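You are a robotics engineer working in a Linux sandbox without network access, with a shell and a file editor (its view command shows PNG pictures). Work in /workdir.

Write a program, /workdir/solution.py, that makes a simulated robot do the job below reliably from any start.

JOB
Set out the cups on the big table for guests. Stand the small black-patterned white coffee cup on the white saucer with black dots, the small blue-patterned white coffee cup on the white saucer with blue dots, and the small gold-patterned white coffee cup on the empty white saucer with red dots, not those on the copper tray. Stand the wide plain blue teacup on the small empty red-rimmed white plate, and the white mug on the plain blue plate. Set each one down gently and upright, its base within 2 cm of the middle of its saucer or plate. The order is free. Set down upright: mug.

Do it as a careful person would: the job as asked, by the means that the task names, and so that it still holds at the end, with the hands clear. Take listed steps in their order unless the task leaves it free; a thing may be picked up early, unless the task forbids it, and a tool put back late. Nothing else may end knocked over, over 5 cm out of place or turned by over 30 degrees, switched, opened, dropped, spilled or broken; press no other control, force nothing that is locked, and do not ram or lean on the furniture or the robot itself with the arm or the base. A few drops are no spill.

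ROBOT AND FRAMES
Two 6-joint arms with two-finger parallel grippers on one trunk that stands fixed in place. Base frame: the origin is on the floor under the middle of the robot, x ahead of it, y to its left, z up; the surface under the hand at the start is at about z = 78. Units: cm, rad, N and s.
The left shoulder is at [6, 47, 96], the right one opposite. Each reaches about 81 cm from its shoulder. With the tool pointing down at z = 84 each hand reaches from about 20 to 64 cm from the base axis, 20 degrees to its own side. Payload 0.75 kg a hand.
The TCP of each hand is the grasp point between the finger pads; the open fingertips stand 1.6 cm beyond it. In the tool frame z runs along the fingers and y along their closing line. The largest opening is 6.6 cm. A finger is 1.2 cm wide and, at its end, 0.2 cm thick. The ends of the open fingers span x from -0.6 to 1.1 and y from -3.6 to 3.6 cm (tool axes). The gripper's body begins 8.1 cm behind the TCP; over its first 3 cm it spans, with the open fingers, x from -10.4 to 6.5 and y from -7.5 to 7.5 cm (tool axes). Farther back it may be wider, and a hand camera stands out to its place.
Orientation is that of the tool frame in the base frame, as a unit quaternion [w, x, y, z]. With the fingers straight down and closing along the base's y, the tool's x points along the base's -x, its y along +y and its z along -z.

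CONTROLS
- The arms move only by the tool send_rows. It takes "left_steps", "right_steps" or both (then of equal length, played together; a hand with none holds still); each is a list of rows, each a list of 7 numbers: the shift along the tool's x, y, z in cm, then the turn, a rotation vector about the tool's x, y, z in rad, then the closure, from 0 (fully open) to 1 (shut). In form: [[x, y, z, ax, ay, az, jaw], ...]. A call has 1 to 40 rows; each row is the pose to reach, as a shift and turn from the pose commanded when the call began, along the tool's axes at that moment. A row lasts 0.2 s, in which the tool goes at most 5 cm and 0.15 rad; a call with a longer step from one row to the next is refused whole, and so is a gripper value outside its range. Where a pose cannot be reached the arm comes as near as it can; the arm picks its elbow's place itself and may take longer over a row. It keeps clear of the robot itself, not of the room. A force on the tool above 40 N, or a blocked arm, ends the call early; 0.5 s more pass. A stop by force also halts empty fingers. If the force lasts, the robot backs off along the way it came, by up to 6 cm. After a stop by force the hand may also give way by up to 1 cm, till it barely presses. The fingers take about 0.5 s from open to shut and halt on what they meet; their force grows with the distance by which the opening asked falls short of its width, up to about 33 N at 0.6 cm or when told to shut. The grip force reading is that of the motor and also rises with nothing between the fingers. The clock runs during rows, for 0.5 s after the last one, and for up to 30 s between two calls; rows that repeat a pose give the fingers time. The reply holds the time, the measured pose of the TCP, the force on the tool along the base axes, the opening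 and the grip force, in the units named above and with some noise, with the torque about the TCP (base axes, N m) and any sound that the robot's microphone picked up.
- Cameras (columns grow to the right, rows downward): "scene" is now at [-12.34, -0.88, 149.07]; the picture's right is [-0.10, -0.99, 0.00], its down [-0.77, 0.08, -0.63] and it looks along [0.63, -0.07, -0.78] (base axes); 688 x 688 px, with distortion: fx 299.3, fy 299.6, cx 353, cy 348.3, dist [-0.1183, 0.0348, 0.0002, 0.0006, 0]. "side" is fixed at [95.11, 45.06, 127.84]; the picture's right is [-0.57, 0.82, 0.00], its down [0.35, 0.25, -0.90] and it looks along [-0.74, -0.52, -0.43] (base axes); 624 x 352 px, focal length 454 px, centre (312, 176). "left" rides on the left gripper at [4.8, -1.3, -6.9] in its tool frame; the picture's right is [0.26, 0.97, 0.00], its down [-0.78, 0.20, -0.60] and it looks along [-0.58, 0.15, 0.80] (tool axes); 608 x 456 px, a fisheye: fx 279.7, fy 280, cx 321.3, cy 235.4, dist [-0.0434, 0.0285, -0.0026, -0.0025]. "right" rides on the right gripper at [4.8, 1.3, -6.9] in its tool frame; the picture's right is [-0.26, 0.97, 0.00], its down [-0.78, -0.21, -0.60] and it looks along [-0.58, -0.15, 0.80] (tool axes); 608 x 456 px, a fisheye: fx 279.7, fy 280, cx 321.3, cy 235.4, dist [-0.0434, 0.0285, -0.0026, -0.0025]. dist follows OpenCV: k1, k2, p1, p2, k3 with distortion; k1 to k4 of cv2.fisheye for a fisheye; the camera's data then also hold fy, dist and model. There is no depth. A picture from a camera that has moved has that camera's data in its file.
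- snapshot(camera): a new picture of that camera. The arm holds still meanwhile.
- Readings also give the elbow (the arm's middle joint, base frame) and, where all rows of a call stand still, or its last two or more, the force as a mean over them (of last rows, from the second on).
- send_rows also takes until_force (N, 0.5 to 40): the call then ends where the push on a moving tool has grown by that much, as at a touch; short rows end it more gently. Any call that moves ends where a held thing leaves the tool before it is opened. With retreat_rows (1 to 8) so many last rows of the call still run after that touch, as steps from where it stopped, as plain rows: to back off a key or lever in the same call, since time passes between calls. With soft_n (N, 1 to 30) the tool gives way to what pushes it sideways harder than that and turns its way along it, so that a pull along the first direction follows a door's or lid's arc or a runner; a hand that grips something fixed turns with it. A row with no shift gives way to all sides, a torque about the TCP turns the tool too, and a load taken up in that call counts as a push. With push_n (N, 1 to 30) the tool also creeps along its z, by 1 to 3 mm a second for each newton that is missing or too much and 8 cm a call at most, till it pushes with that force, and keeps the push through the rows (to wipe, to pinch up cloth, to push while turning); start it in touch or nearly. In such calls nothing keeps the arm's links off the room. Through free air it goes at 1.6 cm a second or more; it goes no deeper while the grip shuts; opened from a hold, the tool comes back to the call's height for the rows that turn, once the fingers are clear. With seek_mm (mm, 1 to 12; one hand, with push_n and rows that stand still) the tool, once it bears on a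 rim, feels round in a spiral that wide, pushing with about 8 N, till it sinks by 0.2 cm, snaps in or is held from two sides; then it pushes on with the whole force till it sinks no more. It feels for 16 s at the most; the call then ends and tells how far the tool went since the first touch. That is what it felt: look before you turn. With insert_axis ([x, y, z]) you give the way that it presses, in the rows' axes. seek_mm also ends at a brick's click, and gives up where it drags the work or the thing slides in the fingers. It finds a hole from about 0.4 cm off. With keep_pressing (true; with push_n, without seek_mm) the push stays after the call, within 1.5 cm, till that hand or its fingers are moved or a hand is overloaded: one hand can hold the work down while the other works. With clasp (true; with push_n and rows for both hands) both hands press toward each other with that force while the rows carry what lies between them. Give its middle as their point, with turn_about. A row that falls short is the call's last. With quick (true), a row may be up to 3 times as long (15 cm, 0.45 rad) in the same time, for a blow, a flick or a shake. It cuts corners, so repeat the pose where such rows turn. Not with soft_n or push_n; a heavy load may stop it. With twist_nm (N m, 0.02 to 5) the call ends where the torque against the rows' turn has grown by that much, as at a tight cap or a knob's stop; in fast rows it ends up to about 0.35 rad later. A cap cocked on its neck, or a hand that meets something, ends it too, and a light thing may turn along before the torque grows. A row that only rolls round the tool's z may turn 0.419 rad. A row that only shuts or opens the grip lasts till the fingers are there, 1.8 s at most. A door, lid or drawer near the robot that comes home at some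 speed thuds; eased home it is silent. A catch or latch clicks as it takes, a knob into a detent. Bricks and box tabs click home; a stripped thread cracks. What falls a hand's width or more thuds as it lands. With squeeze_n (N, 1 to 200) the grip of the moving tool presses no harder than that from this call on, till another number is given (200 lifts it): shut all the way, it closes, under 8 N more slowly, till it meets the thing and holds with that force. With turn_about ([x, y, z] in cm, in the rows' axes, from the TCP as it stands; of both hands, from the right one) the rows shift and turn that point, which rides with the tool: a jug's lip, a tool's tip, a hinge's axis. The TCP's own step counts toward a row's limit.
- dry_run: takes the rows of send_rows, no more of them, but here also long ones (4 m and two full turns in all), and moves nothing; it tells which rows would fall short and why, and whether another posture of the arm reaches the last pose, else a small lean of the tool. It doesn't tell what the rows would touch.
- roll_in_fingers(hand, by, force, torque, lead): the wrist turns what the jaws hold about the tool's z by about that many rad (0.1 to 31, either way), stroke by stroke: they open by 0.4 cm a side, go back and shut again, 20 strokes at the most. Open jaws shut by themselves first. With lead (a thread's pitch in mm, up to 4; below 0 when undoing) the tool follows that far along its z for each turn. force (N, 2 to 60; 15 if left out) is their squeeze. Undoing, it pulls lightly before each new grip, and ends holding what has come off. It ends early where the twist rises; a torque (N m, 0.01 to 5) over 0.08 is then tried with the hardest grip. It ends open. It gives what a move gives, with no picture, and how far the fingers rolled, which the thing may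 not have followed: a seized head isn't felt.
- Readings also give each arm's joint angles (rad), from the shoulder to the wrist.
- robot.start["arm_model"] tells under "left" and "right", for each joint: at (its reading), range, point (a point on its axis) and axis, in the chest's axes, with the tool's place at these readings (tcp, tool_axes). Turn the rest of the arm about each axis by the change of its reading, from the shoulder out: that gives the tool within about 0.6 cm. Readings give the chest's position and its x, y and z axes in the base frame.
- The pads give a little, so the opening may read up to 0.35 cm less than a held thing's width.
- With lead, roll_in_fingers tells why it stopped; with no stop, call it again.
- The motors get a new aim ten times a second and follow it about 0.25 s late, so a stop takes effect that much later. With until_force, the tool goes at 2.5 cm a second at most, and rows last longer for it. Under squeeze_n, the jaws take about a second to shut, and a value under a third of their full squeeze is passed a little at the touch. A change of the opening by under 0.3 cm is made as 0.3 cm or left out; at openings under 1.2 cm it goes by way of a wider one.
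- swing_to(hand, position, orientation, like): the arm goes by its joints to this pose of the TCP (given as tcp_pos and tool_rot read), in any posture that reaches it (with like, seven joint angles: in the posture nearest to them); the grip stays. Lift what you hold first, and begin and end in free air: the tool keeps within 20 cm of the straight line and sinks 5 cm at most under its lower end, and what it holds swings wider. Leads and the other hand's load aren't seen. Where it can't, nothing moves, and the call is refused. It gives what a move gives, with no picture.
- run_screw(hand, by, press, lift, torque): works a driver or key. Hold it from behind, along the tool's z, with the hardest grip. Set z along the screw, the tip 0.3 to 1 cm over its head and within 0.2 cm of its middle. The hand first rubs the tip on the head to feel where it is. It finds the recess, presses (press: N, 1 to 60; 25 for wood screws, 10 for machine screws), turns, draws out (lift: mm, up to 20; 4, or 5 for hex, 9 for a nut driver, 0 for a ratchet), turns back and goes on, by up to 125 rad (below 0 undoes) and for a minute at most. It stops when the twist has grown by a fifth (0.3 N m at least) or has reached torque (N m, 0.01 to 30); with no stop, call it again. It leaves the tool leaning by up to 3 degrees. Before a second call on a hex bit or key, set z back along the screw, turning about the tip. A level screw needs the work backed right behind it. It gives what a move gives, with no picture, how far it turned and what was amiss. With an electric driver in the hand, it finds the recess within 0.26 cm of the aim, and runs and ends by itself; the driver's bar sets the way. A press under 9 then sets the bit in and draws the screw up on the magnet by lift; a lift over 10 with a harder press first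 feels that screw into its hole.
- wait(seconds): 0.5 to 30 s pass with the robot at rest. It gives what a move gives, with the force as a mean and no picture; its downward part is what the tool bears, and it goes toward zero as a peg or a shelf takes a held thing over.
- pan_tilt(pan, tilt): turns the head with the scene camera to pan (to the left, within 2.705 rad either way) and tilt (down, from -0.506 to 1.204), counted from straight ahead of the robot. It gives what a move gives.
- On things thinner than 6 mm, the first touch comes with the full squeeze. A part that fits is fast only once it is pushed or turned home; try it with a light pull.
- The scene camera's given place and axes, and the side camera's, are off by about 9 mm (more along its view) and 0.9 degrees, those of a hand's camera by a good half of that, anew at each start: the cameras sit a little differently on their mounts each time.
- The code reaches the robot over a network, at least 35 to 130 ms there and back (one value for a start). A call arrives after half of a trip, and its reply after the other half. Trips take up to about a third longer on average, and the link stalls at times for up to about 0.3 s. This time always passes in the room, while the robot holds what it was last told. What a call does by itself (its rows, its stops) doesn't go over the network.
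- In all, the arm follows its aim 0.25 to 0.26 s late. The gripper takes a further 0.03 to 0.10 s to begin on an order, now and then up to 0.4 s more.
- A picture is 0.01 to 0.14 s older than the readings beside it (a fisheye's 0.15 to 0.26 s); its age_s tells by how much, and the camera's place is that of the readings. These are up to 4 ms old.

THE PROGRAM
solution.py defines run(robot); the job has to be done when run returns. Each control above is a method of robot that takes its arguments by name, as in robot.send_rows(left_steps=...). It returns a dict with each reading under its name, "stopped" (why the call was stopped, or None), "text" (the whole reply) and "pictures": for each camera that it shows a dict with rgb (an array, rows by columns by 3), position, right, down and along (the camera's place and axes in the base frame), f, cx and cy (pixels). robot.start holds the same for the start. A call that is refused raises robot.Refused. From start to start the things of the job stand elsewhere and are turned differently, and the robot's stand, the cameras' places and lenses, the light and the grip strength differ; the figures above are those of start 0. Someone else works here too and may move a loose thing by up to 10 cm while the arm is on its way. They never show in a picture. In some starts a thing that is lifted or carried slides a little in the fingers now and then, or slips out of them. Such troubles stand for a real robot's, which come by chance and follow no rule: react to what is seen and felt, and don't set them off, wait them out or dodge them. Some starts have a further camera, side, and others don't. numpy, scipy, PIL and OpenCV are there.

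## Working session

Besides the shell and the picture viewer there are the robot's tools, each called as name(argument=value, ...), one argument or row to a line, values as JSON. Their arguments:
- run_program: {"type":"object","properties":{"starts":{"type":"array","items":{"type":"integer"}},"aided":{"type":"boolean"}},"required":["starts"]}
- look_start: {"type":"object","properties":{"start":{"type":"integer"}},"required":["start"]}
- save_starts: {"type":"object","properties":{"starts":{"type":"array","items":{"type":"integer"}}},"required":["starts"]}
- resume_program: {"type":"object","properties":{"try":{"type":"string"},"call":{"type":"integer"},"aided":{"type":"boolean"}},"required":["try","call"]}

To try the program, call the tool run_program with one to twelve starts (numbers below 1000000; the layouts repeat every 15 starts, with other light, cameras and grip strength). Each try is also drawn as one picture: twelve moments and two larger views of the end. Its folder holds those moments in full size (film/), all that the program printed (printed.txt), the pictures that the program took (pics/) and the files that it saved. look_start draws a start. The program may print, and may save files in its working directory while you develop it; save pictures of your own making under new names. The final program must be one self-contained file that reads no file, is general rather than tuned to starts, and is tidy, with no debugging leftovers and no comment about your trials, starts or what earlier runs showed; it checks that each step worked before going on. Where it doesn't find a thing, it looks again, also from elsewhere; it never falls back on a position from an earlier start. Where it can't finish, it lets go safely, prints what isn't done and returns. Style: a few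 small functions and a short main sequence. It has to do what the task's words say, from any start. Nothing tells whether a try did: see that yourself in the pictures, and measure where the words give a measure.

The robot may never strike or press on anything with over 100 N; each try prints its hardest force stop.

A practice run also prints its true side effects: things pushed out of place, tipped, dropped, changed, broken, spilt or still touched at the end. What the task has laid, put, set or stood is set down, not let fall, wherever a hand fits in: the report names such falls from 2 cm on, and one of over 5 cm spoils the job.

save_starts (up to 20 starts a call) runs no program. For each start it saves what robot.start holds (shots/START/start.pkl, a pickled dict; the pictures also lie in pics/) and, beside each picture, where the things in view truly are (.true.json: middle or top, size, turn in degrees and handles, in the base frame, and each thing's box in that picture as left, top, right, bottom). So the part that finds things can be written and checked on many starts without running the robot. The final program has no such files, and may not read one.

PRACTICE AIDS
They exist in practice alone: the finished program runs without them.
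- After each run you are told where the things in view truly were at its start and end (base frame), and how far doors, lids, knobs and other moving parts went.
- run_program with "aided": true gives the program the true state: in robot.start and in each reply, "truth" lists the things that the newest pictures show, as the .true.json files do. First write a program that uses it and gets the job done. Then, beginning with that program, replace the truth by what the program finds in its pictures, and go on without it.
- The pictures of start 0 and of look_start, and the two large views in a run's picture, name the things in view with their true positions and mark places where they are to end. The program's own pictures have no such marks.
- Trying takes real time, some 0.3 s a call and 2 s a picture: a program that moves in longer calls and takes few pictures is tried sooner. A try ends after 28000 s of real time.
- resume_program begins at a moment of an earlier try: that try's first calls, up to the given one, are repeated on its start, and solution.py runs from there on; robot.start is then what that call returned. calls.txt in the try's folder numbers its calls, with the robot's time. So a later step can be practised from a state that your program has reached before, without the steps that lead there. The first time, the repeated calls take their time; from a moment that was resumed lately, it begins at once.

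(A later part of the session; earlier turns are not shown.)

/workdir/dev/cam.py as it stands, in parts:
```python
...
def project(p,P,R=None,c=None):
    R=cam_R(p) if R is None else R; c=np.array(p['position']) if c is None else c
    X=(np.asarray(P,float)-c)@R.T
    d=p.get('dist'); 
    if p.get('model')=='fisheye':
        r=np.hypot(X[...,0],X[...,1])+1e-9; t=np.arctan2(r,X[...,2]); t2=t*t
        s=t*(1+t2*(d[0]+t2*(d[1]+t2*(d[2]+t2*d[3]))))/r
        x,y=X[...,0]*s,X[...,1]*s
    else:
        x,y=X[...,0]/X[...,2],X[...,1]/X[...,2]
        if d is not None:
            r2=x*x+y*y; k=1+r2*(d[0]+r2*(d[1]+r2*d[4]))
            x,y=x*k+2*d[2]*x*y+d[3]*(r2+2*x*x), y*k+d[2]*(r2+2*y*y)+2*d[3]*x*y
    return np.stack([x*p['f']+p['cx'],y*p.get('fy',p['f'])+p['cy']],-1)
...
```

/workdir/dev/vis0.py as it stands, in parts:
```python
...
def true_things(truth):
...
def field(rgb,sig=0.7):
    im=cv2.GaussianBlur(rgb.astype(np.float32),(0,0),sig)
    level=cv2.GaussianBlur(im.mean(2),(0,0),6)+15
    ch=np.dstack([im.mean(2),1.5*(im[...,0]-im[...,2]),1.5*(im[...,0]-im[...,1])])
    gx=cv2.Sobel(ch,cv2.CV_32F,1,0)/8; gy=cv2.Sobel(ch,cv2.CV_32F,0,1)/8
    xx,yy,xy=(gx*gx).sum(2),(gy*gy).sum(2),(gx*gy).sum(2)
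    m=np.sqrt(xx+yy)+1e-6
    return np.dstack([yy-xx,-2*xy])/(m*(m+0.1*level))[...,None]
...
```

View /tmp/a.png

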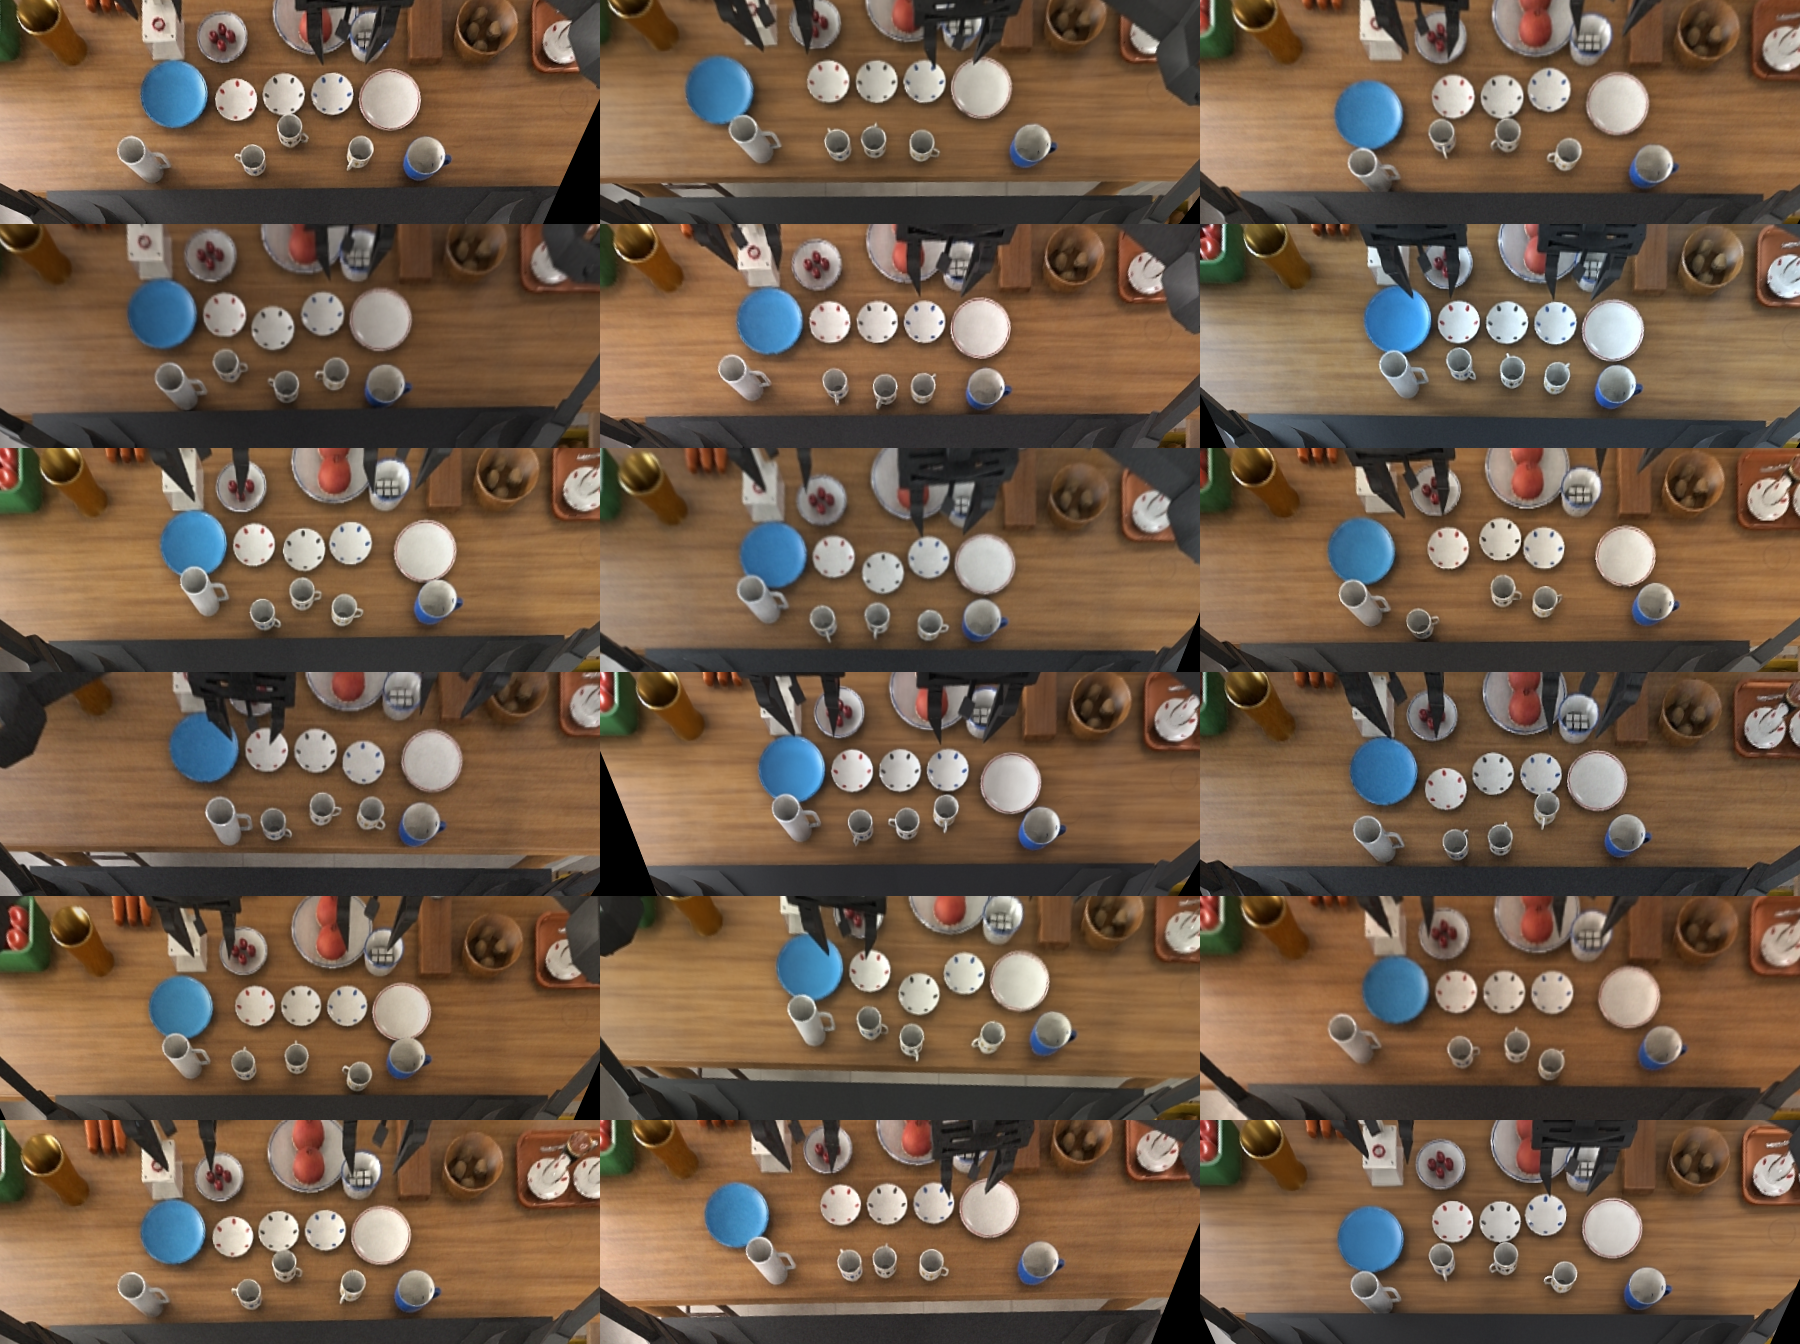

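```bash
mkdir -p /workdir/src; cd /workdir; cat > src/a_head.py <<'E'
"""Stand five cups on their saucers and plates.

The head camera maps the table, a hand camera guides the last centimetres.
Each cup is pinched by its wall, carried low and lowered until it touches.
Units: cm, rad, N; all places are in the base frame.
"""
import itertools
from dataclasses import dataclass, field, replace

import cv2
import numpy as np
from scipy.optimize import linear_sum_assignment
from scipy.spatial.transform import Rotation

TABLE_Z = 78.0
UP = np.array([0.0, 0.0, 1.0])
WHITE, BLUE = -0.55, -1.6       # log(red / blue) of a glaze, relative to the table's wood


@dataclass(frozen=True)
class Shape:
    profile: tuple              # (radius, height) of the outside, from foot to rim
    tone: float = WHITE
    wall: float = 0.0           # cups: thickness at the rim
    handle: tuple = ()          # cups: (radius, height) along the handle
    bar: float = 0.0            # cups: half the handle's thickness
    bite: float = 0.0           # cups: how far the fingertips reach below the rim
    flare: float = 0.0          # cups: slope of the wall over that stretch
    well: float = 0.0           # dishes: height of the floor

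    @property
    def radius(self):
        return self.profile[-1][0]

    @property
    def height(self):
        return self.profile[-1][1]


COFFEE_CUP = Shape(((1.65, 0), (2.5, 1.6), (2.78, 2.4), (2.85, 5.2)), wall=0.27,
                   handle=((3.0, 4.5), (4.0, 4.5), (4.35, 4.0), (4.35, 2.7), (3.9, 2.2), (2.9, 2.1)),
                   bar=0.25, bite=2.6, flare=0.02)
TEACUP = Shape(((1.9, 0), (2.7, 1), (3.5, 2), (3.9, 3), (4.15, 4.5), (4.3, 6.2)), BLUE, wall=0.2,
               handle=((4.4, 5.2), (6.0, 5.2), (6.6, 4.2), (5.8, 2.9), (4.0, 2.6)),
               bar=0.45, bite=2.9, flare=0.12)
MUG = Shape(((3.0, 0), (3.2, 8.5)), wall=0.37,
            handle=((3.4, 7.3), (5.6, 7.3), (6.1, 6.7), (6.1, 3.6), (5.6, 3.0), (3.3, 2.8)),
            bar=0.4, bite=3.6, flare=0.02)
SAUCER = Shape(((5.05, 1.6),), well=0.5)
WHITE_PLATE = Shape(((7.5, 2.1),), well=0.7)
BLUE_PLATE = Shape(((8.25, 2.1),), BLUE, well=0.7)

# name: (shape, hue of the printed pattern: below 0 cold, above 0 warm)
THINGS = {
    "mug": (MUG, None),
    "teacup": (TEACUP, None),
    "black cup": (COFFEE_CUP, 0.0),
    "blue cup": (COFFEE_CUP, -0.25),
    "gold cup": (COFFEE_CUP, 0.3),
    "blue plate": (BLUE_PLATE, None),
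    "red-rimmed plate": (WHITE_PLATE, None),
    "black-dotted saucer": (SAUCER, 0.0),
    "blue-dotted saucer": (SAUCER, -0.25),
    "red-dotted saucer": (SAUCER, 0.25),
}
JOBS = {
    "black cup": "black-dotted saucer",
    "mug": "blue plate",
    "teacup": "red-rimmed plate",
    "blue cup": "blue-dotted saucer",
    "gold cup": "red-dotted saucer",
}


# ---------------------------------------------------------------- geometry

def turn(rotvec):
    return Rotation.from_rotvec(rotvec).as_matrix()


def rotvec(matrix):
    return Rotation.from_matrix(matrix).as_rotvec()


def unit(v):
    return v / (np.linalg.norm(v, axis=-1, keepdims=True) + 1e-12)


def heading(angle):
    return np.stack([np.cos(angle), np.sin(angle), np.zeros_like(angle)], -1)


def wrap(angle):
    return (angle + np.pi) % (2 * np.pi) - np.pi


def apart(a, b):
    """Distance over the table."""
    return np.linalg.norm((np.asarray(a) - b)[..., :2], axis=-1)


def upright_to(axis):
    """The shortest rotation that takes the vertical to this axis."""
    return turn(unit(np.cross(UP, axis)) * np.arccos(np.clip(axis[2], -1, 1)))


def along(corners, count):
    """Evenly spaced points on a polyline, and its direction at each."""
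    corners = np.asarray(corners, float)
    steps = np.diff(corners, axis=0)
    reach = np.r_[0, np.cumsum(np.linalg.norm(steps, axis=1))]
    at = (np.arange(count) + 0.5) / count * reach[-1]
    k = np.searchsorted(reach, at) - 1
    return corners[k] + unit(steps[k]) * (at - reach[k])[:, None], unit(steps[k])


@dataclass
class Thing:
    """A cup or dish as it was seen."""
    shape: Shape
    base: np.ndarray
    axis: np.ndarray = field(default_factory=UP.copy)
    score: float = 0.0
    hue: float = 0.0
    handle: float = None

    @property
    def rim(self):
        return self.base + self.axis * self.shape.height

    @property
    def tilt(self):
        return np.arccos(np.clip(self.axis[2], -1, 1))

    def ring(self, radius, height, angles):
        return self.base + (heading(angles) * radius + UP * height) @ upright_to(self.axis).T

E
cat > src/b_vision.py <<'E'

# ---------------------------------------------------------------- pictures

ROUND = np.linspace(0, 2 * np.pi, 48, endpoint=False)


class View:
    """A picture with its camera's pose, its edge directions and its colour tones."""

    def __init__(self, picture):
        self.lens = picture
        self.position = np.array(picture["position"], float)
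        self.axes = np.array([picture["right"], picture["down"], picture["along"]], float)
        self.rgb = cv2.GaussianBlur(picture["rgb"].astype(np.float32), (0, 0), 0.6)
        red, green, blue = cv2.split(self.rgb)
        light = self.rgb.mean(2)
        tone = np.log((red + 5) / (blue + 5))
        wood = (tone > 0.3) & (light > 50)
        self.tone = tone - np.median(tone[wood])
        self.light = light / np.median(light[wood])
        channels = np.dstack([light, 1.5 * (red - blue), 1.5 * (red - green)])
        gx, gy = (cv2.Sobel(channels, cv2.CV_32F, *d) / 8 for d in ((1, 0), (0, 1)))
        xx, yy, xy = (gx * gx).sum(2), (gy * gy).sum(2), (gx * gy).sum(2)
        size = np.sqrt(xx + yy) + 1e-6
        floor = 0.1 * cv2.GaussianBlur(light, (0, 0), 6) + 1.5
        edges = np.dstack([yy - xx, -2 * xy]) / (size * (size + floor))[..., None]
        per_cm = picture["f"] / max(self.position[2] - TABLE_Z, 14)
        self.edges = [cv2.GaussianBlur(edges, (0, 0), per_cm * blur) for blur in (0.25, 0.12, 0.06, 0.02)]

    def project(self, points):
        lens, k = self.lens, self.lens["dist"]
        x, y, z = np.moveaxis((points - self.position) @ self.axes.T, -1, 0)
        if lens["model"] == "fisheye":
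            r = np.hypot(x, y) + 1e-9
            angle = np.arctan2(r, z)
            scale = angle * np.polyval([k[3], k[2], k[1], k[0], 1], angle * angle) / r
            u, v = x * scale, y * scale
        else:
            x, y = x / z, y / z
            r2 = x * x + y * y
            scale = np.polyval([k[4], k[1], k[0], 1], r2)
            u = x * scale + 2 * k[2] * x * y + k[3] * (r2 + 2 * x * x)
            v = y * scale + 2 * k[3] * x * y + k[2] * (r2 + 2 * y * y)
        return np.stack([u * lens["f"] + lens["cx"], v * lens["fy"] + lens["cy"]], -1)

    def sample(self, image, points):
        pixels = self.project(points).astype(np.float32)
        values = cv2.remap(image, pixels.reshape(-1, *pixels.shape[-2:]), None, cv2.INTER_LINEAR)
        return values.reshape(pixels.shape[:-1] + image.shape[2:])

    def edge_score(self, points, directions, level=3):
        """How well the picture's edges run along these points: 0 not at all, about 0.7 at best."""
        du, dv = np.moveaxis(unit(self.project(points + 0.05 * directions) - self.project(points)), -1, 0)
        edges = self.sample(self.edges[level], points)
        return (edges[..., 0] * (du * du - dv * dv) + edges[..., 1] * 2 * du * dv).mean(-1)


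def best_fit(score, spread, count=150):
    """Maximise score(changes, level) by sampling, from blurred edges to sharp ones."""
    rng = np.random.default_rng(0)
    mean, cov = np.zeros(len(spread)), np.diag(np.square(spread))
    for step in range(12):
        trials = rng.multivariate_normal(mean, cov, count)
        best = trials[np.argsort(-score(trials, step // 3))[:count // 10]]
        cov = 0.35 * cov + 0.65 * (best - mean).T @ (best - mean) / len(best)
        mean = best.mean(0)
    return mean, score(mean[None], 3)[0]


def outline(thing, eye):
    """Points and directions of the silhouette and, for a cup, of its opening."""
    shape, loop = thing.shape, np.r_[ROUND, 0]
    opening = along(thing.ring(shape.radius - shape.wall, shape.height, loop), len(ROUND))
    if not shape.wall:
        return opening
    body = np.vstack([thing.ring(r, z, ROUND) for r, z in shape.profile])
    rays = (body - eye) @ upright_to(unit(body.mean(0) - eye))
    hull = cv2.convexHull(np.float32(rays[:, :2] / rays[:, 2:]), returnPoints=False)[:, 0]
    silhouette = along(body[np.r_[hull, hull[0]]], 64)
    return np.vstack([silhouette[0], opening[0]]), np.vstack([silhouette[1], opening[1]])


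def fit(view, thing, spread):
    """Shift a thing (x, y, z) and tip it (about x, y) until its outline lies on the edges."""
    points, directions = outline(thing, view.position)

    def score(changes, level):
        turns = turn(changes[:, 3:] @ np.eye(2, 3)).transpose(0, 2, 1)
        moved = (points - thing.rim) @ turns + thing.rim + changes[:, None, :3]
        return view.edge_score(moved, directions @ turns, level)

    change, value = best_fit(score, spread, 400 if spread[3] else 150)
    axis = turn([*change[3:], 0]) @ thing.axis
    return replace(thing, base=thing.rim + change[:3] - axis * thing.shape.height, axis=axis, score=value)


def glaze_match(view, thing):
    """The share of a thing's visible outside that has its glaze's colour."""
    shape = thing.shape
    if shape.wall:
        towards = view.position - thing.base
        angles = np.arctan2(towards[1], towards[0]) + np.linspace(-1, 1, 24)
        points = thing.ring(0.97 * shape.radius, 0.7 * shape.height, angles)
    else:
        points = thing.ring(shape.radius - 1.6, shape.height - 0.4, ROUND)
    lit = view.sample(view.light, points) > 0.55
    return np.mean(lit & (np.abs(view.sample(view.tone, points) - shape.tone) < 0.25 * abs(shape.tone) + 0.2))


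def saucer_print(view, thing):
    """How much red, green and blue the six dots of a saucer take from its white."""
    angles = np.linspace(0, 2 * np.pi, 144, endpoint=False)
    ring = np.log(view.sample(view.rgb, thing.ring(4.0, 1.2, angles)) + 5)
    ink = np.median((np.minimum(np.roll(ring, 8, 0), np.roll(ring, -8, 0)) - ring).reshape(6, -1, 3), 0)
    return ink[ink.sum(1).argmax()]


def cup_print(view, thing):
    """How much red, green and blue the flowers on a coffee cup take from its white."""
    towards = view.position - thing.base
    angles = np.arctan2(towards[1], towards[0]) + np.linspace(-0.9, 0.9, 40)
    wall = np.log(view.sample(view.rgb, np.array([thing.ring(2.8, z, angles) for z in np.linspace(2.2, 4.6, 13)])) + 5)
    ink = (wall.max(0) - wall[4:10].mean(0))
    return ink[np.argsort(-ink.sum(1))[:16]].mean(0)


def hue(ink):
    return (ink[2] - ink[0]) / (np.abs(ink).sum() + 0.05)


def handle_scores(view, thing):
    shape = thing.shape
    angles = np.linspace(-np.pi, np.pi, 120, endpoint=False)
    line, slope = along(shape.handle, 20)
    spokes = heading(angles)[:, None]
    points = thing.base + spokes * line[:, :1] + UP * line[:, 1:]
    directions = spokes * slope[:, :1] + UP * slope[:, 1:]
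    across = shape.bar * unit(np.cross(directions, points - view.position))
    return angles, np.minimum(*(view.edge_score(points + side * across, directions, 2) for side in (-1, 1)))


def find(view, shape, low, high, count, base_z=TABLE_Z, slack=0.0):
    """The best places, within a rectangle of the table, for an upright thing of this shape."""
    xs, ys = np.arange(low[0], high[0], 0.5), np.arange(low[1], high[1], 0.5)
    grid = np.stack(np.meshgrid(xs, ys, [base_z], indexing="ij"), -1)[:, :, 0]
    rim = heading(ROUND) * (shape.radius - shape.wall / 2) + UP * shape.height
    scores = view.edge_score(grid[:, :, None] + rim, heading(ROUND + np.pi / 2), 0).astype(np.float32)
    peaks = scores >= cv2.dilate(scores, np.ones((7, 7)))
    places = grid[peaks][np.argsort(-scores[peaks])[:count]]
    found = [fit(view, Thing(shape, place), (0.4, 0.4, slack, 0, 0)) for place in places]
    return sorted(found, key=lambda thing: -thing.score)

E
cat > dev/t_survey.py <<'E'
import sys,pickle,json,time; sys.path.insert(0,'dev')
exec(open('src/a_head.py').read()+open('src/b_vision.py').read())
from vis0 import true_things
np.set_printoptions(precision=2,suppress=True,linewidth=200)
KS={'coffee':COFFEE_CUP,'teacup':TEACUP,'mug':MUG,'saucer':SAUCER,'meze':WHITE_PLATE,'blueplate':BLUE_PLATE}
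rows=[]
for i in range(int(sys.argv[1]),60,2):
    s=pickle.load(open(f'shots/{i}/start.pkl','rb')); v=View(s['pictures']['scene']); t0=time.time()
    TT=true_things(json.load(open(f'shots/{i}/pics/000_scene.true.json'))['things'])
    for k,sh in KS.items():
        for t in find(v,sh,(17,-58),(60,58),8):
            n=[(n,c,y) for n,(kk,c,y,_) in TT.items() if kk==k and apart(c,t.base)<(4.5 if sh.wall==0 else 3.8)]
            ink=saucer_print(v,t) if k=='saucer' else cup_print(v,t) if k=='coffee' else np.zeros(3)
            he=hs=0
            if n and sh.wall:
                a,sc=handle_scores(v,t); he=np.degrees(wrap(a[sc.argmax()]-np.radians(n[0][2]))); hs=sc.max()
            rows.append(dict(i=i,k=k,name=n[0][0] if n else None,err=t.base-n[0][1] if n else None,base=t.base,score=t.score,glaze=glaze_match(v,t),ink=ink,hue=hue(ink),he=he,hs=hs))
print(time.time()-t0)
pickle.dump(rows,open(f'/tmp/rows{sys.argv[1]}.pkl','wb'))
E
cat > dev/t_rep.py <<'E'
import pickle,numpy as np
np.set_printoptions(precision=2,suppress=True,linewidth=200)
rows=sum((pickle.load(open(f'/tmp/rows{k}.pkl','rb')) for k in(0,1)),[])
P=lambda a:np.percentile(a,[0,5,50,95,100])
for k in dict.fromkeys(r['k'] for r in rows):
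    R=[r for r in rows if r['k']==k]
    for n in dict.fromkeys(r['name'] for r in R):
        if n is None: continue
        Q=[max((r for r in R if r['name']==n and r['i']==i),key=lambda r:r['score']) for i in sorted({r['i'] for r in R if r['name']==n})]
        print(n[:28].ljust(28),len(Q),'score',P([r['score'] for r in Q]),'glaze',P([r['glaze'] for r in Q]),'hue',P([r['hue'] for r in Q]),'ink',P([r['ink'].sum() for r in Q]))
        if Q[0]['hs']: print('      handle err',np.sort(np.abs([r['he'] for r in Q]))[-8:],'score',P([r['hs'] for r in Q]),[round(float(r['hs']),2) for r in Q if abs(r['he'])>20])
    F=sorted([r for r in R if r['name'] is None and r['glaze']>0.4],key=lambda r:-r['score'])[:4]
    for r in F: print('    false',k,r['i'],r['base'],'%.2f %.2f'%(r['score'],r['glaze']),r['ink'])
E
export OMP_NUM_THREADS=1; (python3 dev/t_survey.py 0 & python3 dev/t_survey.py 1; wait); python3 dev/t_rep.py
```

```text
2.2749907970428467
2.446357250213623
black patterned coffee cup   60 score [0.55 0.59 0.64 0.68 0.69] glaze [0.88 0.92 1.   1.   1.  ] hue [0.02 0.03 0.05 0.08 0.09] ink [0.66 0.78 1.   1.4  1.52]
      handle err [113. 114. 116. 126. 130. 130. 131. 165.] score [-0.08 -0.08  0.2   0.44  0.51] [-0.07, -0.04, -0.05, -0.0, -0.08, -0.07, -0.03, -0.03, 0.01, -0.08, -0.01, 0.01, -0.06, -0.05, -0.0, -0.01, -0.02]
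gold patterned coffee cup    60 score [0.55 0.57 0.65 0.69 0.71] glaze [0.83 0.88 1.   1.   1.  ] hue [0.07 0.09 0.14 0.21 0.23] ink [0.42 0.51 0.68 0.91 1.22]
      handle err [100. 101. 109. 110. 116. 125. 166. 169.] score [-0.1  -0.08  0.29  0.49  0.56] [-0.09, 0.02, -0.01, -0.1, 0.0, 0.01, -0.08, 0.03, -0.07, -0.09, -0.02, -0.03]
blue patterned coffee cup    60 score [0.55 0.57 0.64 0.67 0.68] glaze [0.92 0.96 1.   1.   1.  ] hue [-0.13 -0.1  -0.05 -0.    0.02] ink [0.64 0.71 0.96 1.2  1.42]
      handle err [ 63.  63. 100. 105. 105. 130. 138. 144.] score [-0.11 -0.06  0.23  0.42  0.53] [-0.08, -0.05, -0.1, 0.04, -0.06, -0.11, 0.02, -0.06, -0.02]
    false coffee 49 [29.86 35.38 78.  ] 0.49 1.00 [0.18 0.2  0.21]
    false coffee 5 [26.14 40.6  78.  ] 0.48 1.00 [0.17 0.19 0.19]
    false coffee 28 [ 57.38 -14.38  78.  ] 0.47 0.96 [0.26 0.27 0.28]
    false coffee 9 [24.71 31.6  78.  ] 0.47 1.00 [0.31 0.31 0.32]
teacup                       60 score [0.58 0.63 0.69 0.73 0.74] glaze [0.38 0.5  0.88 0.96 1.  ] hue [0. 0. 0. 0. 0.] ink [0. 0. 0. 0. 0.]
      handle err [135. 144. 144. 147. 150. 150. 153. 153.] score [-0.17 -0.12 -0.06  0.02  0.06] [-0.04, -0.07, -0.06, -0.02, -0.05, -0.12, 0.01, -0.05, 0.05, 0.06, -0.07, -0.06, -0.09, -0.1, -0.07, -0.04, -0.1, -0.17, -0.03, -0.07, -0.08, 0.01, -0.11, -0.11, -0.05, -0.04, -0.01, -0.03, -0.01, -0.03, 0.02, 0.01, -0.01, -0.01, 0.03, -0.05, -0.01, 0.02, -0.03]
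    false teacup 43 [41.98 25.91 78.  ] 0.32 0.96 [0. 0. 0.]
    false teacup 17 [40.66 21.41 78.  ] 0.31 1.00 [0. 0. 0.]
    false teacup 1 [43.93 24.22 78.  ] 0.31 1.00 [0. 0. 0.]
    false teacup 5 [40.3  27.38 78.  ] 0.30 0.96 [0. 0. 0.]
mug                          60 score [0.52 0.56 0.6  0.64 0.68] glaze [1. 1. 1. 1. 1.] hue [0. 0. 0. 0. 0.] ink [0. 0. 0. 0. 0.]
      handle err [6. 6. 6. 6. 6. 6. 6. 6.] score [0.27 0.29 0.36 0.44 0.45] []
    false mug 55 [27.76  7.54 78.  ] 0.48 0.96 [0. 0. 0.]
    false mug 23 [30.72 -7.22 78.  ] 0.47 0.96 [0. 0. 0.]
    false mug 43 [23.42  2.2  78.  ] 0.47 0.75 [0. 0. 0.]
    false mug 10 [25.29  9.55 78.  ] 0.47 0.88 [0. 0. 0.]
blue patterned coffee saucer 60 score [0.58 0.63 0.72 0.77 0.78] glaze [1. 1. 1. 1. 1.] hue [-0.23 -0.22 -0.16 -0.12 -0.08] ink [0.83 1.08 1.44 1.91 2.16]
black patterned coffee sauce 60 score [0.51 0.58 0.7  0.77 0.78] glaze [1. 1. 1. 1. 1.] hue [-0.02 -0.    0.02  0.04  0.05] ink [1.03 1.34 1.92 2.65 2.84]
tea saucer                   60 score [0.46 0.55 0.69 0.77 0.78] glaze [0.96 1.   1.   1.   1.  ] hue [0.15 0.16 0.2  0.25 0.26] ink [0.75 1.   1.43 1.99 2.36]
    false saucer 42 [ 57.45 -19.38  78.  ] 0.66 0.90 [-0.03 -0.04 -0.04]
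    false saucer 3 [ 57.49 -22.94  78.  ] 0.66 0.96 [-0.04 -0.03 -0.01]
    false saucer 36 [ 57.96 -20.58  78.  ] 0.66 1.00 [-0.04 -0.05 -0.06]
    false saucer 34 [ 25.19 -20.09  78.  ] 0.65 1.00 [-0.02 -0.03 -0.02]
meze plate                   60 score [0.54 0.6  0.68 0.71 0.72] glaze [0.98 1.   1.   1.   1.  ] hue [0. 0. 0. 0. 0.] ink [0. 0. 0. 0. 0.]
    false meze 26 [59.88 21.4  78.  ] 0.44 0.75 [0. 0. 0.]
    false meze 28 [56.68 22.32 78.  ] 0.44 0.56 [0. 0. 0.]
    false meze 5 [56.27 19.   78.  ] 0.44 0.46 [0. 0. 0.]
    false meze 36 [57.33 17.67 78.  ] 0.43 0.50 [0. 0. 0.]
blue dessert plate           60 score [0.66 0.69 0.8  0.85 0.85] glaze [0.83 0.88 1.   1.   1.  ] hue [0. 0. 0. 0. 0.] ink [0. 0. 0. 0. 0.]
```

```bash
cd /workdir && ls . src dev runs && cat src/a_head.py src/b_vision.py
```

```text
.:
dev
pics
runs
shots
show.py
solution.py
src
start0

dev:
cam.py
kin.py
mot.py
t_rep.py
t_survey.py
vis0.py

runs:
002_start0
003_start0
004_start0
005_start3
005_start7

src:
a_head.py
b_vision.py
"""Stand five cups on their saucers and plates.

The head camera maps the table, a hand camera guides the last centimetres.
Each cup is pinched by its wall, carried low and lowered until it touches.
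Units: cm, rad, N; all places are in the base frame.
"""
import itertools
from dataclasses import dataclass, field, replace

import cv2
import numpy as np
from scipy.optimize import linear_sum_assignment
from scipy.spatial.transform import Rotation

TABLE_Z = 78.0
UP = np.array([0.0, 0.0, 1.0])
WHITE, BLUE = -0.55, -1.6       # log(red / blue) of a glaze, relative to the table's wood


@dataclass(frozen=True)
class Shape:
    profile: tuple              # (radius, height) of the outside, from foot to rim
    tone: float = WHITE
    wall: float = 0.0           # cups: thickness at the rim
    handle: tuple = ()          # cups: (radius, height) along the handle
    bar: float = 0.0            # cups: half the handle's thickness
    bite: float = 0.0           # cups: how far the fingertips reach below the rim
    flare: float = 0.0          # cups: slope of the wall over that stretch
    well: float = 0.0           # dishes: height of the floor

    @property
    def radius(self):
        return self.profile[-1][0]

    @property
    def height(self):
        return self.profile[-1][1]


COFFEE_CUP = Shape(((1.65, 0), (2.5, 1.6), (2.78, 2.4), (2.85, 5.2)), wall=0.27,
                   handle=((3.0, 4.5), (4.0, 4.5), (4.35, 4.0), (4.35, 2.7), (3.9, 2.2), (2.9, 2.1)),
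                   bar=0.25, bite=2.6, flare=0.02)
TEACUP = Shape(((1.9, 0), (2.7, 1), (3.5, 2), (3.9, 3), (4.15, 4.5), (4.3, 6.2)), BLUE, wall=0.2,
               handle=((4.4, 5.2), (6.0, 5.2), (6.6, 4.2), (5.8, 2.9), (4.0, 2.6)),
               bar=0.45, bite=2.9, flare=0.12)
MUG = Shape(((3.0, 0), (3.2, 8.5)), wall=0.37,
            handle=((3.4, 7.3), (5.6, 7.3), (6.1, 6.7), (6.1, 3.6), (5.6, 3.0), (3.3, 2.8)),
            bar=0.4, bite=3.6, flare=0.02)
SAUCER = Shape(((5.05, 1.6),), well=0.5)
WHITE_PLATE = Shape(((7.5, 2.1),), well=0.7)
BLUE_PLATE = Shape(((8.25, 2.1),), BLUE, well=0.7)

# name: (shape, hue of the printed pattern: below 0 cold, above 0 warm)
THINGS = {
    "mug": (MUG, None),
    "teacup": (TEACUP, None),
    "black cup": (COFFEE_CUP, 0.0),
    "blue cup": (COFFEE_CUP, -0.25),
    "gold cup": (COFFEE_CUP, 0.3),
    "blue plate": (BLUE_PLATE, None),
    "red-rimmed plate": (WHITE_PLATE, None),
    "black-dotted saucer": (SAUCER, 0.0),
    "blue-dotted saucer": (SAUCER, -0.25),
    "red-dotted saucer": (SAUCER, 0.25),
}
JOBS = {
    "black cup": "black-dotted saucer",
    "mug": "blue plate",
    "teacup": "red-rimmed plate",
    "blue cup": "blue-dotted saucer",
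    "gold cup": "red-dotted saucer",
}


# ---------------------------------------------------------------- geometry

def turn(rotvec):
    return Rotation.from_rotvec(rotvec).as_matrix()


def rotvec(matrix):
    return Rotation.from_matrix(matrix).as_rotvec()


def unit(v):
    return v / (np.linalg.norm(v, axis=-1, keepdims=True) + 1e-12)


def heading(angle):
    return np.stack([np.cos(angle), np.sin(angle), np.zeros_like(angle)], -1)


def wrap(angle):
    return (angle + np.pi) % (2 * np.pi) - np.pi


def apart(a, b):
    """Distance over the table."""
    return np.linalg.norm((np.asarray(a) - b)[..., :2], axis=-1)


def upright_to(axis):
    """The shortest rotation that takes the vertical to this axis."""
    return turn(unit(np.cross(UP, axis)) * np.arccos(np.clip(axis[2], -1, 1)))


def along(corners, count):
    """Evenly spaced points on a polyline, and its direction at each."""
    corners = np.asarray(corners, float)
    steps = np.diff(corners, axis=0)
    reach = np.r_[0, np.cumsum(np.linalg.norm(steps, axis=1))]
    at = (np.arange(count) + 0.5) / count * reach[-1]
    k = np.searchsorted(reach, at) - 1
    return corners[k] + unit(steps[k]) * (at - reach[k])[:, None], unit(steps[k])


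@dataclass
class Thing:
    """A cup or dish as it was seen."""
    shape: Shape
    base: np.ndarray
    axis: np.ndarray = field(default_factory=UP.copy)
    score: float = 0.0
    hue: float = 0.0
    handle: float = None

    @property
    def rim(self):
        return self.base + self.axis * self.shape.height

    @property
    def tilt(self):
        return np.arccos(np.clip(self.axis[2], -1, 1))

    def ring(self, radius, height, angles):
        return self.base + (heading(angles) * radius + UP * height) @ upright_to(self.axis).T


# ---------------------------------------------------------------- pictures

ROUND = np.linspace(0, 2 * np.pi, 48, endpoint=False)


class View:
    """A picture with its camera's pose, its edge directions and its colour tones."""

    def __init__(self, picture):
        self.lens = picture
        self.position = np.array(picture["position"], float)
        self.axes = np.array([picture["right"], picture["down"], picture["along"]], float)
        self.rgb = cv2.GaussianBlur(picture["rgb"].astype(np.float32), (0, 0), 0.6)
        red, green, blue = cv2.split(self.rgb)
        light = self.rgb.mean(2)
        tone = np.log((red + 5) / (blue + 5))
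        wood = (tone > 0.3) & (light > 50)
        self.tone = tone - np.median(tone[wood])
        self.light = light / np.median(light[wood])
        channels = np.dstack([light, 1.5 * (red - blue), 1.5 * (red - green)])
        gx, gy = (cv2.Sobel(channels, cv2.CV_32F, *d) / 8 for d in ((1, 0), (0, 1)))
        xx, yy, xy = (gx * gx).sum(2), (gy * gy).sum(2), (gx * gy).sum(2)
        size = np.sqrt(xx + yy) + 1e-6
        floor = 0.1 * cv2.GaussianBlur(light, (0, 0), 6) + 1.5
        edges = np.dstack([yy - xx, -2 * xy]) / (size * (size + floor))[..., None]
        per_cm = picture["f"] / max(self.position[2] - TABLE_Z, 14)
        self.edges = [cv2.GaussianBlur(edges, (0, 0), per_cm * blur) for blur in (0.25, 0.12, 0.06, 0.02)]

    def project(self, points):
        lens, k = self.lens, self.lens["dist"]
        x, y, z = np.moveaxis((points - self.position) @ self.axes.T, -1, 0)
        if lens["model"] == "fisheye":
            r = np.hypot(x, y) + 1e-9
            angle = np.arctan2(r, z)
            scale = angle * np.polyval([k[3], k[2], k[1], k[0], 1], angle * angle) / r
            u, v = x * scale, y * scale
        else:
            x, y = x / z, y / z
            r2 = x * x + y * y
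            scale = np.polyval([k[4], k[1], k[0], 1], r2)
            u = x * scale + 2 * k[2] * x * y + k[3] * (r2 + 2 * x * x)
            v = y * scale + 2 * k[3] * x * y + k[2] * (r2 + 2 * y * y)
        return np.stack([u * lens["f"] + lens["cx"], v * lens["fy"] + lens["cy"]], -1)

    def sample(self, image, points):
        pixels = self.project(points).astype(np.float32)
        values = cv2.remap(image, pixels.reshape(-1, *pixels.shape[-2:]), None, cv2.INTER_LINEAR)
        return values.reshape(pixels.shape[:-1] + image.shape[2:])

    def edge_score(self, points, directions, level=3):
        """How well the picture's edges run along these points: 0 not at all, about 0.7 at best."""
        du, dv = np.moveaxis(unit(self.project(points + 0.05 * directions) - self.project(points)), -1, 0)
        edges = self.sample(self.edges[level], points)
        return (edges[..., 0] * (du * du - dv * dv) + edges[..., 1] * 2 * du * dv).mean(-1)


def best_fit(score, spread, count=150):
    """Maximise score(changes, level) by sampling, from blurred edges to sharp ones."""
    rng = np.random.default_rng(0)
    mean, cov = np.zeros(len(spread)), np.diag(np.square(spread))
    for step in range(12):
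        trials = rng.multivariate_normal(mean, cov, count)
        best = trials[np.argsort(-score(trials, step // 3))[:count // 10]]
        cov = 0.35 * cov + 0.65 * (best - mean).T @ (best - mean) / len(best)
        mean = best.mean(0)
    return mean, score(mean[None], 3)[0]


def outline(thing, eye):
    """Points and directions of the silhouette and, for a cup, of its opening."""
    shape, loop = thing.shape, np.r_[ROUND, 0]
    opening = along(thing.ring(shape.radius - shape.wall, shape.height, loop), len(ROUND))
    if not shape.wall:
        return opening
    body = np.vstack([thing.ring(r, z, ROUND) for r, z in shape.profile])
    rays = (body - eye) @ upright_to(unit(body.mean(0) - eye))
    hull = cv2.convexHull(np.float32(rays[:, :2] / rays[:, 2:]), returnPoints=False)[:, 0]
    silhouette = along(body[np.r_[hull, hull[0]]], 64)
    return np.vstack([silhouette[0], opening[0]]), np.vstack([silhouette[1], opening[1]])


def fit(view, thing, spread):
    """Shift a thing (x, y, z) and tip it (about x, y) until its outline lies on the edges."""
    points, directions = outline(thing, view.position)

    def score(changes, level):
        turns = turn(changes[:, 3:] @ np.eye(2, 3)).transpose(0, 2, 1)
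        moved = (points - thing.rim) @ turns + thing.rim + changes[:, None, :3]
        return view.edge_score(moved, directions @ turns, level)

    change, value = best_fit(score, spread, 400 if spread[3] else 150)
    axis = turn([*change[3:], 0]) @ thing.axis
    return replace(thing, base=thing.rim + change[:3] - axis * thing.shape.height, axis=axis, score=value)


def glaze_match(view, thing):
    """The share of a thing's visible outside that has its glaze's colour."""
    shape = thing.shape
    if shape.wall:
        towards = view.position - thing.base
        angles = np.arctan2(towards[1], towards[0]) + np.linspace(-1, 1, 24)
        points = thing.ring(0.97 * shape.radius, 0.7 * shape.height, angles)
    else:
        points = thing.ring(shape.radius - 1.6, shape.height - 0.4, ROUND)
    lit = view.sample(view.light, points) > 0.55
    return np.mean(lit & (np.abs(view.sample(view.tone, points) - shape.tone) < 0.25 * abs(shape.tone) + 0.2))


def saucer_print(view, thing):
    """How much red, green and blue the six dots of a saucer take from its white."""
    angles = np.linspace(0, 2 * np.pi, 144, endpoint=False)
    ring = np.log(view.sample(view.rgb, thing.ring(4.0, 1.2, angles)) + 5)
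    ink = np.median((np.minimum(np.roll(ring, 8, 0), np.roll(ring, -8, 0)) - ring).reshape(6, -1, 3), 0)
    return ink[ink.sum(1).argmax()]


def cup_print(view, thing):
    """How much red, green and blue the flowers on a coffee cup take from its white."""
    towards = view.position - thing.base
    angles = np.arctan2(towards[1], towards[0]) + np.linspace(-0.9, 0.9, 40)
    wall = np.log(view.sample(view.rgb, np.array([thing.ring(2.8, z, angles) for z in np.linspace(2.2, 4.6, 13)])) + 5)
    ink = (wall.max(0) - wall[4:10].mean(0))
    return ink[np.argsort(-ink.sum(1))[:16]].mean(0)


def hue(ink):
    return (ink[2] - ink[0]) / (np.abs(ink).sum() + 0.05)


def handle_scores(view, thing):
    shape = thing.shape
    angles = np.linspace(-np.pi, np.pi, 120, endpoint=False)
    line, slope = along(shape.handle, 20)
    spokes = heading(angles)[:, None]
    points = thing.base + spokes * line[:, :1] + UP * line[:, 1:]
    directions = spokes * slope[:, :1] + UP * slope[:, 1:]
    across = shape.bar * unit(np.cross(directions, points - view.position))
    return angles, np.minimum(*(view.edge_score(points + side * across, directions, 2) for side in (-1, 1)))


def find(view, shape, low, high, count, base_z=TABLE_Z, slack=0.0):
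    """The best places, within a rectangle of the table, for an upright thing of this shape."""
    xs, ys = np.arange(low[0], high[0], 0.5), np.arange(low[1], high[1], 0.5)
    grid = np.stack(np.meshgrid(xs, ys, [base_z], indexing="ij"), -1)[:, :, 0]
    rim = heading(ROUND) * (shape.radius - shape.wall / 2) + UP * shape.height
    scores = view.edge_score(grid[:, :, None] + rim, heading(ROUND + np.pi / 2), 0).astype(np.float32)
    peaks = scores >= cv2.dilate(scores, np.ones((7, 7)))
    places = grid[peaks][np.argsort(-scores[peaks])[:count]]
    found = [fit(view, Thing(shape, place), (0.4, 0.4, slack, 0, 0)) for place in places]
    return sorted(found, key=lambda thing: -thing.score)
```

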